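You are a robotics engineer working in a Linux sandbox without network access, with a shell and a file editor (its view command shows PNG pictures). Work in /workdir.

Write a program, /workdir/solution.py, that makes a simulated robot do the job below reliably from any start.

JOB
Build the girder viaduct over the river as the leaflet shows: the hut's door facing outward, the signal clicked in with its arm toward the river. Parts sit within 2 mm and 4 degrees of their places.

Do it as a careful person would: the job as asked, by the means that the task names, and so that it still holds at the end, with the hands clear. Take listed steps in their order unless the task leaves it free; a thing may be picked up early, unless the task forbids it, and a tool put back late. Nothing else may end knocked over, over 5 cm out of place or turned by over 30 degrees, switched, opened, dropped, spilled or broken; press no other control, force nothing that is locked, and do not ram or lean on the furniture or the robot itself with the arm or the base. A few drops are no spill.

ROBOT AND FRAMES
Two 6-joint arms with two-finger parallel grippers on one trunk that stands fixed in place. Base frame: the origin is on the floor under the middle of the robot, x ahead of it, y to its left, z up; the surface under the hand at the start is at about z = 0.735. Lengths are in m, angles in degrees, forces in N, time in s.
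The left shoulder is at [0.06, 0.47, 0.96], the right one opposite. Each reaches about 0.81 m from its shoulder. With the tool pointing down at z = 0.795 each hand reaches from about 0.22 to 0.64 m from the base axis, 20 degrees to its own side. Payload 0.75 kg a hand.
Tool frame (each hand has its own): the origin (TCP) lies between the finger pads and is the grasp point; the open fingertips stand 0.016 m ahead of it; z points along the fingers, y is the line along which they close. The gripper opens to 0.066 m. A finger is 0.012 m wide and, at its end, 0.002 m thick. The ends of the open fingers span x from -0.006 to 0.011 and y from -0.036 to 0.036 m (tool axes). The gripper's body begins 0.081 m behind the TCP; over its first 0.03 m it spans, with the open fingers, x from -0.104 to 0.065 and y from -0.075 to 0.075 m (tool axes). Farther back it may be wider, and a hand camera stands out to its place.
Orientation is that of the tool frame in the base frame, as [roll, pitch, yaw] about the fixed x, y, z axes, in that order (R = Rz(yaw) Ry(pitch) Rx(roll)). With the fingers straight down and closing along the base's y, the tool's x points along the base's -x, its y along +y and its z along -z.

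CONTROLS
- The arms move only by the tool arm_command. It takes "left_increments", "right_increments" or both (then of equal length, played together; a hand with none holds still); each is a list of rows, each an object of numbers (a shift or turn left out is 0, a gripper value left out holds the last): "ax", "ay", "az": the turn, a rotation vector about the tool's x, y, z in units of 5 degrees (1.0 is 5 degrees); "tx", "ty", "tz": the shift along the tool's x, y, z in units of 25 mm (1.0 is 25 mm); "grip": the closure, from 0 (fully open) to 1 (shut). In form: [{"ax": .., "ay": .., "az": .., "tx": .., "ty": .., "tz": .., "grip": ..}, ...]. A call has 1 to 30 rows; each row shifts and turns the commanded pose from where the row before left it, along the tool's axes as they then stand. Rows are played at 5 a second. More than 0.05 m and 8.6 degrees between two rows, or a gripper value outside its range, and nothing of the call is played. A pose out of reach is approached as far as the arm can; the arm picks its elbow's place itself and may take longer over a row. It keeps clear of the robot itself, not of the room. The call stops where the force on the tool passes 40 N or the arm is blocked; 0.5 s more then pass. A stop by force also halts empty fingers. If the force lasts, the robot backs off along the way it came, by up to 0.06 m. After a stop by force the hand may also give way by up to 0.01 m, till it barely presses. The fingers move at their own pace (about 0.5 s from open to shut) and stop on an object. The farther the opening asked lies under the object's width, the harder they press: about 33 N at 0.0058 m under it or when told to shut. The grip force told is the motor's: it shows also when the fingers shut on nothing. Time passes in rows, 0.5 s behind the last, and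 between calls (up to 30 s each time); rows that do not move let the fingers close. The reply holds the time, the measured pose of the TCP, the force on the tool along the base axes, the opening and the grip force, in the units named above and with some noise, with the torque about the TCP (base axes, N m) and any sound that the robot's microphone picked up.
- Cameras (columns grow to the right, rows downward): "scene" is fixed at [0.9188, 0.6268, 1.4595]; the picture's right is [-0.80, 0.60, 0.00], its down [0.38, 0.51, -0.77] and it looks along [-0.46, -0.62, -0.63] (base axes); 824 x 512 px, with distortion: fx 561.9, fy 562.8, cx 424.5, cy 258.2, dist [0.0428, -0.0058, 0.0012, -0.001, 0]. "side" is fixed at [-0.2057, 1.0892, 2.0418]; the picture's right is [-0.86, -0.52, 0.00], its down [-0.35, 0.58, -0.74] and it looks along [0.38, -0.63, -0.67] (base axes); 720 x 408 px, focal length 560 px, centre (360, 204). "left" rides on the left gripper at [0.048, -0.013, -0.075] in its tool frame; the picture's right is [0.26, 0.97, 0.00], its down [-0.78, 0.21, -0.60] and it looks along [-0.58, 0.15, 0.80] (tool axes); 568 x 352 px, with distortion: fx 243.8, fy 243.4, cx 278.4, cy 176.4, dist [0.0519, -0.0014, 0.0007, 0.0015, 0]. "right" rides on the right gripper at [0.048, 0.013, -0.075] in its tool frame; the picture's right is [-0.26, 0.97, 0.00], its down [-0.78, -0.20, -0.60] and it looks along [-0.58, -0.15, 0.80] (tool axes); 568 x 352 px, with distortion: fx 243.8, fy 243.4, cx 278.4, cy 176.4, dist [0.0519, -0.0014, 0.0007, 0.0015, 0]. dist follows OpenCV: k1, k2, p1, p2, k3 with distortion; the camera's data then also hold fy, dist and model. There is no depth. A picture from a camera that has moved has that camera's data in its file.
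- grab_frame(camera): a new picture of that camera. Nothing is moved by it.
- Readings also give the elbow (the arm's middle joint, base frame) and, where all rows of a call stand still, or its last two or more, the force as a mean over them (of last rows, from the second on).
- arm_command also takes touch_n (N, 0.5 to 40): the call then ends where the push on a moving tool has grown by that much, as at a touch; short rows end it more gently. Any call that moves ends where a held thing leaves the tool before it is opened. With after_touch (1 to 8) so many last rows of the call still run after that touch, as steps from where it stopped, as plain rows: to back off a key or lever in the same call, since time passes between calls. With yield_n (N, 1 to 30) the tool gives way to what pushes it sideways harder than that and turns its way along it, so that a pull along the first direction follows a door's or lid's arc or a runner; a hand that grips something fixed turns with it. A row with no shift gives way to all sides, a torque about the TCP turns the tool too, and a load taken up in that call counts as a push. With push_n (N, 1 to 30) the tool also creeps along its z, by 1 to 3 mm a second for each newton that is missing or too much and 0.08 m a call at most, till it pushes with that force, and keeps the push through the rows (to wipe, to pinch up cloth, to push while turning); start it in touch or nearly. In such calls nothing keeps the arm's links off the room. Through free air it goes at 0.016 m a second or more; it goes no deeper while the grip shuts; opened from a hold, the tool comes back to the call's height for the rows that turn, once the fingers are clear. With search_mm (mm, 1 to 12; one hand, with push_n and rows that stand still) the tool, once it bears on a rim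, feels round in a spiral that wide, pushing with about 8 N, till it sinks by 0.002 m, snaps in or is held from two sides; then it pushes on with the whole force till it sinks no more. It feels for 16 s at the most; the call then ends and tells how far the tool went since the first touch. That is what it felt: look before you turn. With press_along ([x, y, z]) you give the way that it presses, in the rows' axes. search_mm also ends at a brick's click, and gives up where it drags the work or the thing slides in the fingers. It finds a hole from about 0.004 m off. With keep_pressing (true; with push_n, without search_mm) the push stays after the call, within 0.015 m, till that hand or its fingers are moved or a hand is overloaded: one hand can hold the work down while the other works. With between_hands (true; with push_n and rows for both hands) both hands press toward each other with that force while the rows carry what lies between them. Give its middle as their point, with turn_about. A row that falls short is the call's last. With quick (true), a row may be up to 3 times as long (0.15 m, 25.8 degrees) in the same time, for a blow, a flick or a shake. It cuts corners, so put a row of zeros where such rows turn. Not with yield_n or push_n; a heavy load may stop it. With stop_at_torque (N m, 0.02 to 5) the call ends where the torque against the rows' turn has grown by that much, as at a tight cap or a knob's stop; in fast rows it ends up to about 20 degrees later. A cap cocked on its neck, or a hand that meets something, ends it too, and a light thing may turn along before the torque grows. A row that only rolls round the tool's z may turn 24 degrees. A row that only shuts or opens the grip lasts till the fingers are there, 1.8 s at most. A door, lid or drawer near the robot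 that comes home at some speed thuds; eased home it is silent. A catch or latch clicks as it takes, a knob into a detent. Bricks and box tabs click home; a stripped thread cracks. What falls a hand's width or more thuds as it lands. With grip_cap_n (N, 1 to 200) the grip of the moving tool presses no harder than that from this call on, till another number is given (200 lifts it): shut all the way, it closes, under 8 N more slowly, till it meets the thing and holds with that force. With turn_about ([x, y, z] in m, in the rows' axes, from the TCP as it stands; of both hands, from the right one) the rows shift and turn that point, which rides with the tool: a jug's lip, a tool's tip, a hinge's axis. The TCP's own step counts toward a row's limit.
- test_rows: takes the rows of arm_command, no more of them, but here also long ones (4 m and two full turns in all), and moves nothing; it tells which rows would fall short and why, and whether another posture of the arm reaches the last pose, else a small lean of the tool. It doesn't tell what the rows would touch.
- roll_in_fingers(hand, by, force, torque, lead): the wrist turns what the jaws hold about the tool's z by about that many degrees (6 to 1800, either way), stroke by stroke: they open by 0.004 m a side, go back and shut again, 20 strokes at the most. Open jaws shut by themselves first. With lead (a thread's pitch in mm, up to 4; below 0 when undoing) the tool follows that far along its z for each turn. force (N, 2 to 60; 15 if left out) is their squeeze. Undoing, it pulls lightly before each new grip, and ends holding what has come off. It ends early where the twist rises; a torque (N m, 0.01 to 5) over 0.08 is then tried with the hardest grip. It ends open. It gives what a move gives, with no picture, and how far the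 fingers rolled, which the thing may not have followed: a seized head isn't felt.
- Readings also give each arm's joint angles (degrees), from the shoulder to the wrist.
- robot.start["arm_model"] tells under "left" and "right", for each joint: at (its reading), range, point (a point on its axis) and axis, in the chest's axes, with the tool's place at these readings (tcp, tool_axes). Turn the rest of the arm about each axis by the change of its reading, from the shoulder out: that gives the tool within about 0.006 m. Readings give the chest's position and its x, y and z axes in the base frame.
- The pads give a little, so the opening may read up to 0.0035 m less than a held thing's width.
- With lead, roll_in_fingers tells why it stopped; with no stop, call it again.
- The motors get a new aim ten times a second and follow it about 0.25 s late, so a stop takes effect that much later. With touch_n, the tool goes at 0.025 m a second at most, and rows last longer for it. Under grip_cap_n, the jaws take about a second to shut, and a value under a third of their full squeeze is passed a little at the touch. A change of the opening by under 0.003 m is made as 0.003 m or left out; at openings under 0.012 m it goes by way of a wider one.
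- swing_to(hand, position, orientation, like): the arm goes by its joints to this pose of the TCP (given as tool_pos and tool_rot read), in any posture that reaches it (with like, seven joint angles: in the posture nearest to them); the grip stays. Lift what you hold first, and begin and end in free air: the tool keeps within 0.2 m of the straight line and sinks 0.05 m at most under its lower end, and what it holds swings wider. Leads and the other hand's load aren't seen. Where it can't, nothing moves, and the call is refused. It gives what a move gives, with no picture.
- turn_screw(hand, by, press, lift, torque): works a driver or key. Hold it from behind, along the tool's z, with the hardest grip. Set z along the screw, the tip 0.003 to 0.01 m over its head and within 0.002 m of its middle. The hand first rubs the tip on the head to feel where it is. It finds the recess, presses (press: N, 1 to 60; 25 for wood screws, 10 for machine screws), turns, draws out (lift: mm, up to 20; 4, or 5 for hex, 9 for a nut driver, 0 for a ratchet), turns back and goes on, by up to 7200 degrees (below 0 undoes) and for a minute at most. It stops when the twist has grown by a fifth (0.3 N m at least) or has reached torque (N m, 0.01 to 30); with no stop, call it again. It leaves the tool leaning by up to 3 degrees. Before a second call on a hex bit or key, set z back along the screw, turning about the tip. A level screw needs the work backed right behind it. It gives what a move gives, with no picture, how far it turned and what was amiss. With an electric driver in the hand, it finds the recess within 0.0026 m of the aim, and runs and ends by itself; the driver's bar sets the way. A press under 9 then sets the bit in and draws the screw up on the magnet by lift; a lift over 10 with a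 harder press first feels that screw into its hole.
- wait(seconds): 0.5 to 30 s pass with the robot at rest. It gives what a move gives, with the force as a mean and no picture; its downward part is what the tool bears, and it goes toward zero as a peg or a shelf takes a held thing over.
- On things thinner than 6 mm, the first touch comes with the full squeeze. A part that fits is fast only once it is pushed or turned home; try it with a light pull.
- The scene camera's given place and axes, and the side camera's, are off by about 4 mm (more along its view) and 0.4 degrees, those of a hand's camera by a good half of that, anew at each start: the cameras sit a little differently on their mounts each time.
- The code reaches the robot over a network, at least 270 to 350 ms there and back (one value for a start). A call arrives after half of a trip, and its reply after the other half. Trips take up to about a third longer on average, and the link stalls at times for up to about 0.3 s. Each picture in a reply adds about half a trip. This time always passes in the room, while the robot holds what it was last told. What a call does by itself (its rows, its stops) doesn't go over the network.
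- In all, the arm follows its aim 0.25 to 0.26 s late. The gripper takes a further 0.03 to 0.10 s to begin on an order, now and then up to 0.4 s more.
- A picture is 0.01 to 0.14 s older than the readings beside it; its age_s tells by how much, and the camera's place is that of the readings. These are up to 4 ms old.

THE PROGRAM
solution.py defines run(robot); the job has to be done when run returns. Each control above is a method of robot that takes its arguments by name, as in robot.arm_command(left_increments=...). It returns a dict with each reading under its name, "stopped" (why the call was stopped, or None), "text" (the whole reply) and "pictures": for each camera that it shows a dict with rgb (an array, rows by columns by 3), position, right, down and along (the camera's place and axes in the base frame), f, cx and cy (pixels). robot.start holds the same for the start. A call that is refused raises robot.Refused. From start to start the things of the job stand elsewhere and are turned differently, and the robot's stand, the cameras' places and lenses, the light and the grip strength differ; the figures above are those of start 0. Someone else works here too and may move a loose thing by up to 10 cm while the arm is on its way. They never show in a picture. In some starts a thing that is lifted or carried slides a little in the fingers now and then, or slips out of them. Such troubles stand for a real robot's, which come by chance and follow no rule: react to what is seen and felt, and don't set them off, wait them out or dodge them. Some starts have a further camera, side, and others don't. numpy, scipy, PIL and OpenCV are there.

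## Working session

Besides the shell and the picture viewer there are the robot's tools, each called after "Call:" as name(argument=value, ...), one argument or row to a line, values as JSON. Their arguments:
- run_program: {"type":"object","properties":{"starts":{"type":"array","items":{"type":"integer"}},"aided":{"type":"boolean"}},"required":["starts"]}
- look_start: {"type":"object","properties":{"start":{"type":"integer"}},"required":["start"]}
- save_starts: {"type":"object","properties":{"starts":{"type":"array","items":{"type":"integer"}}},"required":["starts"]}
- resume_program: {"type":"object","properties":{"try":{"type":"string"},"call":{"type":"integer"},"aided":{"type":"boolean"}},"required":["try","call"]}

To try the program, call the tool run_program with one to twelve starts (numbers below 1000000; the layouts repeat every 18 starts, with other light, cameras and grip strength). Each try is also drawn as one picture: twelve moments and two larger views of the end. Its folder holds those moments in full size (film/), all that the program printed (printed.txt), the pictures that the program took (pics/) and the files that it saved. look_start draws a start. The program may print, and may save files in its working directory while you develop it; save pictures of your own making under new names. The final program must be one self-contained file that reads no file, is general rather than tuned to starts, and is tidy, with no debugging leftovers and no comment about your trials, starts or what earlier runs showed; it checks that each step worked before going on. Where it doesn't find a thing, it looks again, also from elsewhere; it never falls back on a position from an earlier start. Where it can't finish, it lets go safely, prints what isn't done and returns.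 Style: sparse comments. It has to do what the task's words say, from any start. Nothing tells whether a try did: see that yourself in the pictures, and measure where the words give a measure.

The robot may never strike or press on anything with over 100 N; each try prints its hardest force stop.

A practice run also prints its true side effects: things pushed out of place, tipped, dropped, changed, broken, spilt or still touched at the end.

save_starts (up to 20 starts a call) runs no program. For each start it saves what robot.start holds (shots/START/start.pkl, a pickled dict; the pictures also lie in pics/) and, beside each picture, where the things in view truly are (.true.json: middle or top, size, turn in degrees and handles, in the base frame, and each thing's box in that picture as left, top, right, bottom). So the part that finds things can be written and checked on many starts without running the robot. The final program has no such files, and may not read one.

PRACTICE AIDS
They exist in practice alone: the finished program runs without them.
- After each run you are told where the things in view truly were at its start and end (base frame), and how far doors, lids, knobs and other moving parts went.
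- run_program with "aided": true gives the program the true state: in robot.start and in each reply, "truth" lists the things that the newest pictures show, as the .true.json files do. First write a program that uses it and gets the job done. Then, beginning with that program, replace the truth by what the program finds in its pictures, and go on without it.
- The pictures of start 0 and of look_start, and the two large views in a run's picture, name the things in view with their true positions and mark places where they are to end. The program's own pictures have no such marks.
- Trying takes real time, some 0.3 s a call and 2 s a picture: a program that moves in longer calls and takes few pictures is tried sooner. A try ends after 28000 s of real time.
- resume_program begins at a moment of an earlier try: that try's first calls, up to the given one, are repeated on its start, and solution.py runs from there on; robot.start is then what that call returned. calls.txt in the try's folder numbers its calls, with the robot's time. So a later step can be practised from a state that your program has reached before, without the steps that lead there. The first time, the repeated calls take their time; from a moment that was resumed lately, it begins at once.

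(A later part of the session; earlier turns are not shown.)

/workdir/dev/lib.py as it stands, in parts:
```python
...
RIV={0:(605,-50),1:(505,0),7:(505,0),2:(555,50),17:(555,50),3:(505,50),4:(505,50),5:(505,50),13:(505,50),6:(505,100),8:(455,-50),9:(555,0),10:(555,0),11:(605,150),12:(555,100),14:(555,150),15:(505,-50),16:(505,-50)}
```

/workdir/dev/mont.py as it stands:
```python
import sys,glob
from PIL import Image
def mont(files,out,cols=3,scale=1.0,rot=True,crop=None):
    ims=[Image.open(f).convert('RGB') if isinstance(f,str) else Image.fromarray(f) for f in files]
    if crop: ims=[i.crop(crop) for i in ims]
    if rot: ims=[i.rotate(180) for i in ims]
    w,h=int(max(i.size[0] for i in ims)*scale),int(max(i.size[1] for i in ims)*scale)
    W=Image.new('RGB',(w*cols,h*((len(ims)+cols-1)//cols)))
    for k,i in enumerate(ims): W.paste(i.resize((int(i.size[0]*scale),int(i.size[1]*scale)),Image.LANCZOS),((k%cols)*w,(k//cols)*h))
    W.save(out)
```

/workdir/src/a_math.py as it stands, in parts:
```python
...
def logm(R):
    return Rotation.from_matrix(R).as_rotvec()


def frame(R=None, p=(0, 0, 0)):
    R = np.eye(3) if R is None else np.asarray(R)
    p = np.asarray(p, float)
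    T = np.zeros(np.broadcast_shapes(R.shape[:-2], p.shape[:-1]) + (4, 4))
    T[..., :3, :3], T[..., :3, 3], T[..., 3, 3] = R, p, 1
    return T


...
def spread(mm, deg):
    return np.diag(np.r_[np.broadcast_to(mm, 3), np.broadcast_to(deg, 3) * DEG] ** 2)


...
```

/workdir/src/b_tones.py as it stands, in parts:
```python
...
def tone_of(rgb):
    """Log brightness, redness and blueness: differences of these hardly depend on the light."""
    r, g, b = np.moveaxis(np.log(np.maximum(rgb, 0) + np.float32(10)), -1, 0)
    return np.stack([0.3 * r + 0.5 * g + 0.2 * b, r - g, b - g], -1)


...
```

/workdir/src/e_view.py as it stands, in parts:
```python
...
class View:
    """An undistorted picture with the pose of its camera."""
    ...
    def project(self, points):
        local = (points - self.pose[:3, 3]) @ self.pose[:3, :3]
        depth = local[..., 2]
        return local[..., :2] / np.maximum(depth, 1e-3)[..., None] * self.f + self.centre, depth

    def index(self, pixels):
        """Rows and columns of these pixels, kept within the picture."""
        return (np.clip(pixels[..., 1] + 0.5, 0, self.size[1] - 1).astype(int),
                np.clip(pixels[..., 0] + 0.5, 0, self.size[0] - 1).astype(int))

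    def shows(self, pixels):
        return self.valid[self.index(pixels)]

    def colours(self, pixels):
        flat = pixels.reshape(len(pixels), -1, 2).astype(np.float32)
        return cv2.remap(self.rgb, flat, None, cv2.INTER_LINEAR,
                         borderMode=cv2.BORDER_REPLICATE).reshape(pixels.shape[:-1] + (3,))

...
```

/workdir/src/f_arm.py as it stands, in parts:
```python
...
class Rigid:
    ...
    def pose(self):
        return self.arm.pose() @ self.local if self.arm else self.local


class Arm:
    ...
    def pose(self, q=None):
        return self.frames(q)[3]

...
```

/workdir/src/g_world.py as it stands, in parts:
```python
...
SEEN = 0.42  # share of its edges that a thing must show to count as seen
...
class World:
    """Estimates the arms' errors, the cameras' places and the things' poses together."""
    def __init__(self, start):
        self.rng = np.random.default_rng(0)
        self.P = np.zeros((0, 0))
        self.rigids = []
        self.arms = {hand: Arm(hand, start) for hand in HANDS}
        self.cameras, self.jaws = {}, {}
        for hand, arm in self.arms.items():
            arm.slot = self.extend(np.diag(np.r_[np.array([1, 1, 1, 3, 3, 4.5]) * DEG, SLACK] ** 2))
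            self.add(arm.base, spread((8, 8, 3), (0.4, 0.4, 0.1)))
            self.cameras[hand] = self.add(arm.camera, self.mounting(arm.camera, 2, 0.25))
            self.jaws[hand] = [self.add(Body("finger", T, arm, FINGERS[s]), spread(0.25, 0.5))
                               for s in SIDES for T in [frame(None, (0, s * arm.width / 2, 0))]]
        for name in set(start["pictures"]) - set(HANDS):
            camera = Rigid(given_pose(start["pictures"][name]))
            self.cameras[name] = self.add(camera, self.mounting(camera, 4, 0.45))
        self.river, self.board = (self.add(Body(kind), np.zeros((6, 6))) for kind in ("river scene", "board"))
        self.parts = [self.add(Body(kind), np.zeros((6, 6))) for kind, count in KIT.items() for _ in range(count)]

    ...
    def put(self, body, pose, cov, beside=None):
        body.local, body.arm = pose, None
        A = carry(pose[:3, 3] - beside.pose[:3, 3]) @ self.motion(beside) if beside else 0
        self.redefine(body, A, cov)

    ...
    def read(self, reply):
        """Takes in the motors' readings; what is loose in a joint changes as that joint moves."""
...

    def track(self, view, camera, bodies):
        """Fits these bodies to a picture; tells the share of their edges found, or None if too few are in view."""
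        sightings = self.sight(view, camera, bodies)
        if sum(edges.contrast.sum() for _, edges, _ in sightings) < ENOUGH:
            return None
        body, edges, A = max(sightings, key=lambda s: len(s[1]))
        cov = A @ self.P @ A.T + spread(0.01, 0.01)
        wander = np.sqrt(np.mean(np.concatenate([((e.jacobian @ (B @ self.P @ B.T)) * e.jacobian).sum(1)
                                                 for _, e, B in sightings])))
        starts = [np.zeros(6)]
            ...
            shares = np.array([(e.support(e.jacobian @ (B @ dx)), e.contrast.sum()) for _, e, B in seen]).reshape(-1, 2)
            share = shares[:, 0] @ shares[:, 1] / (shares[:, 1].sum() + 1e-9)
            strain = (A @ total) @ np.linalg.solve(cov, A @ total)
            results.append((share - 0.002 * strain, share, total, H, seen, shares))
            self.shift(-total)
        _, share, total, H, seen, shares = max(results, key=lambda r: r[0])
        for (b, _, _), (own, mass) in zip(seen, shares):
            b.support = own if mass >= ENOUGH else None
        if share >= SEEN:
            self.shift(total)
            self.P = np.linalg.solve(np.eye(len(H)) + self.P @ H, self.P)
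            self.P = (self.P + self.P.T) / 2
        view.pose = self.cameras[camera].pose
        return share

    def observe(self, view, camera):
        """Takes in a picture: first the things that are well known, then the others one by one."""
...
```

View /tmp/a.png

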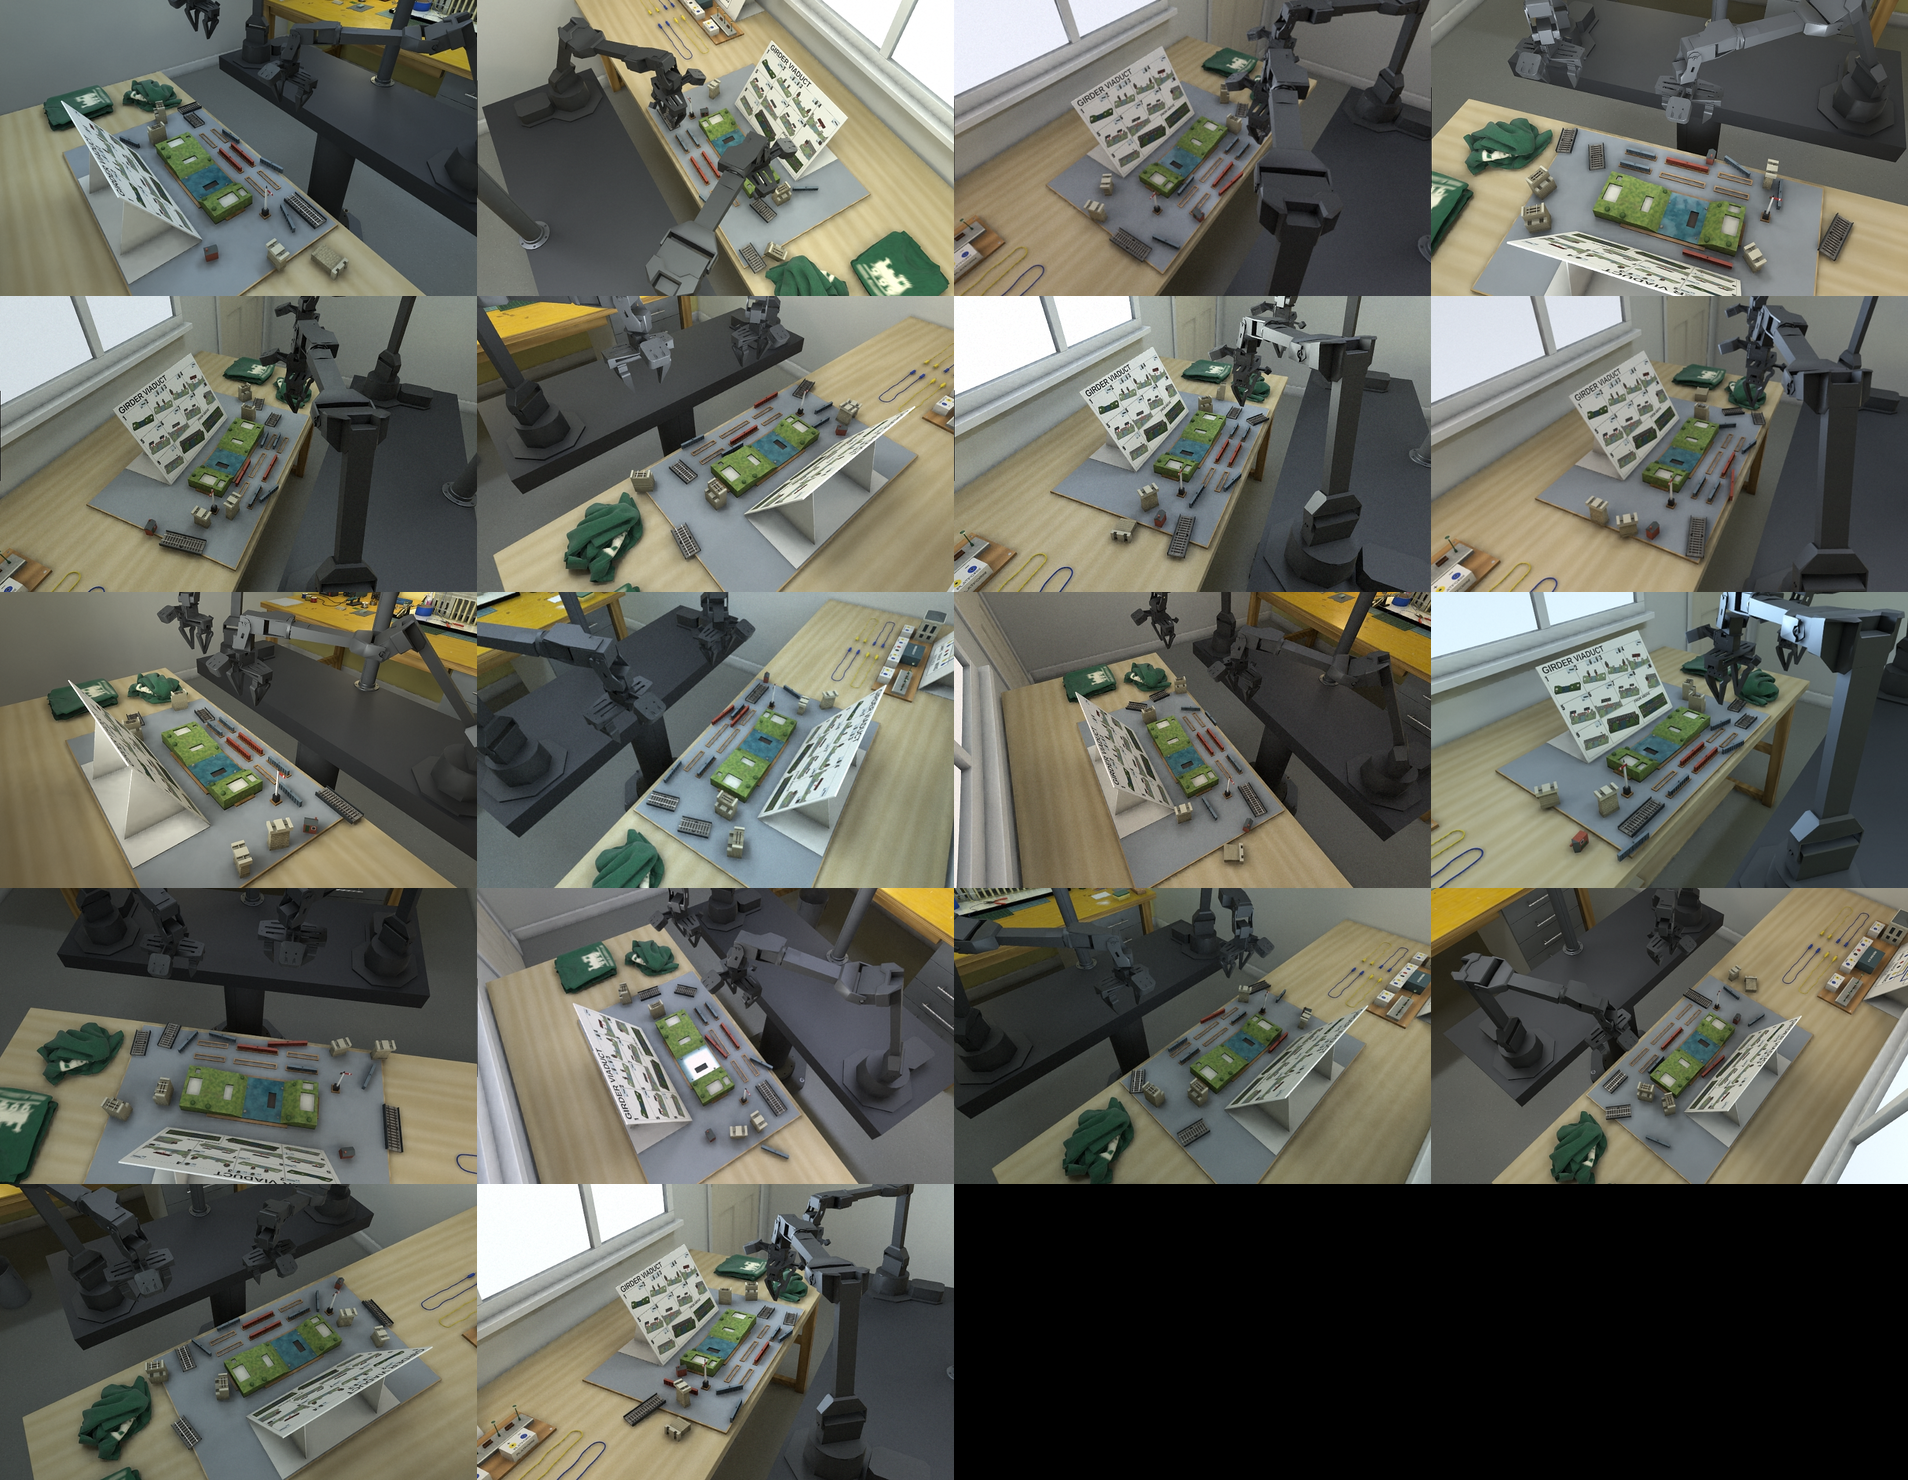

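```bash
cd /workdir; python - <<'E'
import re
p='src/g_world.py'; s=open(p).read()
s=s.replace('''    def track(self, view, camera, bodies):
        """Fits''','''    def track(self, view, camera, bodies, keep=True):
        """Fits''').replace("        if share >= SEEN:\n","        if keep and share >= SEEN:\n")
open(p,'w').write(s)
E
cat > src/j_find.py <<'E'


# ---------------------------------------------------------------- finding the river scene

def grid(xs, ys, z):
    return np.stack(np.broadcast_arrays(xs[:, None], ys[None, :], z), -1).astype(float)


def river_guesses(view, cell=6):
    """Level poses at which a picture shows the river scene's pattern of grass and water."""
    span = np.arange(-35, 36) * cell
    xs, ys = np.arange(-100, 1200, cell), np.arange(-800, 800, cell)
    pixel, depth = view.project(grid(xs, ys, MAT + 25))
    shown = view.shows(pixel) & (depth > 50)
    tone = tone_of(view.colours(pixel))[..., 1:]
    tone = np.float32(np.clip(tone - np.median(tone[shown], 0), -0.6, 0.6) * shown[..., None])
    plan = grid(span, span, 0.0)
    model = MODELS["river scene"]
    top = model.skin_normal[:, 2] > 0.5
    nearest = np.linalg.norm(plan[:, :, None, :2] - model.skin[top, :2], axis=-1).argmin(-1)
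    margin = np.max(np.abs(plan[..., :2]) - model.high[:2], -1)
    pattern = TONES[np.where(margin < 0, model.skin_material[top][nearest], MATERIALS.index("mat"))][..., 1:]
    pattern = np.float32((pattern - pattern[margin < 24].mean(0)) * (margin < 24)[..., None])
    guesses = []
    for yaw in range(0, 360, 6):
        turned = cv2.warpAffine(pattern, cv2.getRotationMatrix2D((35, 35), yaw, 1), (71, 71))
        _, score, _, (j, i) = cv2.minMaxLoc(cv2.matchTemplate(tone, turned, cv2.TM_CCORR))
        guesses.append((score, frame(rot(2, yaw * DEG), (xs[i + 35], ys[j + 35], MAT))))
    scores = np.array([score for score, _ in guesses])
    peaks = np.nonzero((scores >= np.roll(scores, 1)) & (scores >= np.roll(scores, -1)))[0]
    return [guesses[k][1] for k in peaks[np.argsort(-scores[peaks])][:3]]


def lock_on_river(world, views):
    """Puts the river scene and its board where one of these pictures shows them best."""
    doubt = spread((25, 25, 0.3), (0.05, 0.05, 3))
    trials = []
    for camera, view in views.items():
        for guess in river_guesses(view):
            world.put(world.river, guess, doubt)
            trials.append((world.track(view, camera, [world.river], keep=False) or 0, camera, guess))
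    LOG([(round(s, 2), c, g[:2, 3], round(np.arctan2(g[1,0],g[0,0])/DEG)) for s, c, g in sorted(trials, key=lambda t: -t[0])[:5]])  #dev
    for share, camera, guess in sorted(trials, key=lambda t: -t[0])[:2]:
        world.put(world.river, guess, doubt)
        if (world.track(views[camera], camera, [world.river]) or 0) > 0.5:
            world.put(world.board, world.river.pose, spread((0.4, 0.4, 0.02), (0.01, 0.01, 0.15)), world.river)
            return True
    world.river.local = None
    return False
E
cat >> dev/lib.py <<'E'
LOG=print
def start_of(s): return pickle.load(open(D+f'shots/{s}/start.pkl','rb'))
E
cat > /tmp/t2.py <<'E'
exec(open('/workdir/dev/lib.py').read())
for s in range(18):
    st=start_of(s); w=World(st); t=time.time()
    V={c:View(p) for c,p in st['pictures'].items()}
    j=[w.track(V[h],h,w.jaws[h]) for h in HANDS]
    ok=lock_on_river(w,V)
    sh={c:w.observe(v,c) for c,v in V.items()}
    print(s,ok,np.round(j,2),RIV[s],w.river.pose[:3,3],logm(w.river.pose[:3,:3])/DEG,{c:x and round(x,2) for c,x in sh.items()},round(time.time()-t,1))
E
python /tmp/t2.py
```

```text
[(np.float64(0.78), 'scene', array([596., -38.]), -90), (np.float64(0.75), 'side', array([602., -32.]), -90), (np.float64(0.63), 'side', array([596.,  40.]), 90), (np.float64(0.62), 'scene', array([596.,  34.]), 90), (np.float64(0.55), 'side', array([656., -62.]), -138)]
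0 True [0.58 0.65] (605, -50) [601.8  -51.78 744.02] [  0.     0.01 -89.92] {'scene': np.float64(0.73), 'right': np.float64(0.69), 'left': np.float64(0.74), 'side': np.float64(0.75)} 3.7
[(np.float64(0.78), 'side', array([506.,   4.]), -90), (np.float64(0.75), 'scene', array([506.,  -8.]), -90), (np.float64(0.75), 'left', array([536.,  10.]), -90), (np.float64(0.75), 'right', array([476., -14.]), -84), (np.float64(0.65), 'side', array([506.,  82.]), 90)]
1 True [0.6  0.62] (505, 0) [505.59  -0.67 744.02] [ -0.01  -0.   -89.78] {'scene': np.float64(0.7), 'right': np.float64(0.75), 'left': np.float64(0.7), 'side': np.float64(0.74)} 3.5
[(np.float64(0.78), 'side', array([560.,  46.]), -90), (np.float64(0.76), 'left', array([560.,  64.]), -90), (np.float64(0.75), 'scene', array([560.,  58.]), -90), (np.float64(0.59), 'side', array([560., 124.]), 90), (np.float64(0.57), 'scene', array([554., 136.]), 90)]
2 True [0.65 0.55] (555, 50) [555.98  47.36 744.  ] [ -0.     0.   -89.96] {'scene': np.float64(0.71), 'right': np.float64(0.67), 'left': np.float64(0.71), 'side': np.float64(0.69)} 3.6
[(np.float64(0.78), 'scene', array([512.,  58.]), -90), (np.float64(0.76), 'side', array([500.,  52.]), -96), (np.float64(0.73), 'left', array([506.,  52.]), -96), (np.float64(0.7), 'side', array([506., 124.]), 84), (np.float64(0.57), 'scene', array([512., 136.]), 90)]
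3 True [0.58 0.64] (505, 50) [504.28  53.41 744.  ] [ -0.01  -0.   -89.85] {'scene': np.float64(0.74), 'right': np.float64(0.69), 'left': np.float64(0.69), 'side': np.float64(0.78)} 3.6
[(np.float64(0.76), 'scene', array([512.,  70.]), -90), (np.float64(0.76), 'side', array([518.,  46.]), -90), (np.float64(0.76), 'left', array([512.,  64.]), -90), (np.float64(0.69), 'right', array([458.,  58.]), -84), (np.float64(0.64), 'side', array([518., 118.]), 90)]
4 True [0.62 0.57] (505, 50) [511.43  48.41 744.01] [  0.01   0.   -90.18] {'scene': np.float64(0.75), 'right': np.float64(0.69), 'left': np.float64(0.73), 'side': np.float64(0.76)} 3.2
[(np.float64(0.77), 'scene', array([512.,  52.]), -90), (np.float64(0.76), 'side', array([494.,  40.]), -90), (np.float64(0.74), 'left', array([506.,  58.]), -90), (np.float64(0.74), 'right', array([464.,  46.]), -84), (np.float64(0.63), 'side', array([500., 118.]), 84)]
5 True [0.64 0.58] (505, 50) [506.96  49.63 744.02] [ -0.     0.   -89.99] {'scene': np.float64(0.73), 'right': np.float64(0.73), 'left': np.float64(0.73), 'side': np.float64(0.73)} 3.4
[(np.float64(0.79), 'side', array([506., 100.]), -90), (np.float64(0.76), 'scene', array([506., 112.]), -90), (np.float64(0.73), 'left', array([494., 112.]), -90), (np.float64(0.66), 'side', array([506., 178.]), 90), (np.float64(0.64), 'scene', array([506., 184.]), 90)]
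6 True [0.57 0.55] (505, 100) [503.93  97.52 744.01] [  0.01   0.   -90.01] {'scene': np.float64(0.74), 'right': np.float64(0.65), 'left': np.float64(0.64), 'side': np.float64(0.75)} 3.4
[(np.float64(0.76), 'scene', array([500.,  16.]), -90), (np.float64(0.74), 'left', array([488.,   4.]), -90), (np.float64(0.73), 'side', array([506., -14.]), -90), (np.float64(0.7), 'right', array([500.,  -8.]), -90), (np.float64(0.6), 'side', array([500.,  58.]), 90)]
7 True [0.59 0.55] (505, 0) [508.03  -1.43 744.  ] [ -0.     0.01 -90.  ] {'scene': np.float64(0.7), 'right': np.float64(0.72), 'left': np.float64(0.69), 'side': np.float64(0.72)} 3.2
[(np.float64(0.75), 'scene', array([464., -32.]), -90), (np.float64(0.75), 'left', array([452., -38.]), -96), (np.float64(0.73), 'side', array([446., -68.]), -90), (np.float64(0.69), 'right', array([458., -86.]), -90), (np.float64(0.61), 'scene', array([464.,  40.]), 90)]
8 True [0.62 0.67] (455, -50) [456.08 -49.98 744.01] [  0.    -0.   -89.95] {'scene': np.float64(0.71), 'right': np.float64(0.66), 'left': np.float64(0.71), 'side': np.float64(0.71)} 3.7
[(np.float64(0.76), 'scene', array([554.,  -2.]), -90), (np.float64(0.75), 'side', array([542.,  -2.]), -96), (np.float64(0.73), 'left', array([560.,  -2.]), -90), (np.float64(0.58), 'scene', array([554.,  70.]), 90), (np.float64(0.57), 'side', array([548.,  70.]), 90)]
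9 True [0.57 0.57] (555, 0) [549.85   0.16 743.98] [  0.01   0.   -89.99] {'scene': np.float64(0.74), 'right': np.float64(0.68), 'left': np.float64(0.71), 'side': np.float64(0.77)} 3.7
[(np.float64(0.77), 'scene', array([566.,   4.]), -90), (np.float64(0.73), 'left', array([578.,  -8.]), -90), (np.float64(0.73), 'side', array([554.,  10.]), -90), (np.float64(0.64), 'scene', array([566.,  82.]), 90), (np.float64(0.57), 'side', array([548.,  88.]), 90)]
10 True [0.66 0.58] (555, 0) [556.14  -3.65 744.01] [  0.     0.01 -89.97] {'scene': np.float64(0.74), 'right': np.float64(0.73), 'left': np.float64(0.71), 'side': np.float64(0.74)} 3.3
[(np.float64(0.78), 'side', array([608., 160.]), -90), (np.float64(0.74), 'scene', array([596., 172.]), -90), (np.float64(0.71), 'left', array([620., 160.]), -84), (np.float64(0.65), 'side', array([608., 238.]), 90), (np.float64(0.58), 'scene', array([596., 244.]), 90)]
11 True [0.64 0.63] (605, 150) [605.66 153.78 744.01] [  0.01   0.   -90.21] {'scene': np.float64(0.71), 'right': np.float64(0.68), 'left': np.float64(0.65), 'side': np.float64(0.75)} 3.5
[(np.float64(0.79), 'scene', array([566., 106.]), -90), (np.float64(0.76), 'side', array([542.,  94.]), -90), (np.float64(0.71), 'left', array([578., 112.]), -90), (np.float64(0.59), 'scene', array([566., 184.]), 90), (np.float64(0.54), 'side', array([542., 160.]), 90)]
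12 True [0.59 0.58] (555, 100) [552.57 104.99 743.99] [ -0.    -0.01 -89.82] {'scene': np.float64(0.73), 'right': np.float64(0.7), 'left': np.float64(0.68), 'side': np.float64(0.73)} 3.5
[(np.float64(0.76), 'side', array([512.,  58.]), -90), (np.float64(0.76), 'scene', array([518.,  64.]), -90), (np.float64(0.68), 'left', array([488.,  34.]), -90), (np.float64(0.58), 'scene', array([518., 142.]), 90), (np.float64(0.58), 'side', array([506., 136.]), 90)]
13 True [0.63 0.63] (505, 50) [506.57  54.92 744.  ] [  0.     0.   -89.89] {'scene': np.float64(0.72), 'right': np.float64(0.69), 'left': np.float64(0.68), 'side': np.float64(0.76)} 3.4
[(np.float64(0.77), 'scene', array([560., 142.]), -90), (np.float64(0.76), 'side', array([554., 166.]), -90), (np.float64(0.74), 'left', array([542., 148.]), -96), (np.float64(0.64), 'side', array([554., 238.]), 90), (np.float64(0.6), 'scene', array([560., 214.]), 90)]
14 True [0.55 0.64] (555, 150) [557.79 148.08 744.02] [  0.     0.01 -90.01] {'scene': np.float64(0.75), 'right': np.float64(0.74), 'left': np.float64(0.71), 'side': np.float64(0.77)} 3.4
[(np.float64(0.77), 'scene', array([506., -56.]), -90), (np.float64(0.76), 'side', array([500., -62.]), -90), (np.float64(0.74), 'left', array([518., -56.]), -90), (np.float64(0.73), 'right', array([464., -68.]), -78), (np.float64(0.59), 'scene', array([506.,  16.]), 90)]
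15 True [0.6  0.66] (505, -50) [495.26 -51.59 744.01] [  0.01  -0.01 -89.95] {'scene': np.float64(0.76), 'right': np.float64(0.74), 'left': np.float64(0.76), 'side': np.float64(0.78)} 3.5
[(np.float64(0.78), 'scene', array([518., -62.]), -90), (np.float64(0.76), 'side', array([506., -44.]), -90), (np.float64(0.74), 'left', array([482., -38.]), -90), (np.float64(0.63), 'side', array([500.,  34.]), 90), (np.float64(0.6), 'scene', array([518.,  10.]), 90)]
16 True [0.65 0.59] (505, -50) [506.37 -51.09 744.  ] [  0.01   0.   -89.87] {'scene': np.float64(0.72), 'right': np.float64(0.7), 'left': np.float64(0.68), 'side': np.float64(0.77)} 3.5
[(np.float64(0.77), 'side', array([560.,  52.]), -90), (np.float64(0.74), 'scene', array([554.,  70.]), -90), (np.float64(0.73), 'left', array([536.,  46.]), -90), (np.float64(0.64), 'side', array([554., 124.]), 90), (np.float64(0.6), 'scene', array([554., 142.]), 90)]
17 True [0.63 0.6 ] (555, 50) [559.76  47.58 744.  ] [  0.01   0.01 -89.86] {'scene': np.float64(0.73), 'right': np.float64(0.67), 'left': np.float64(0.73), 'side': np.float64(0.76)} 3.7
```

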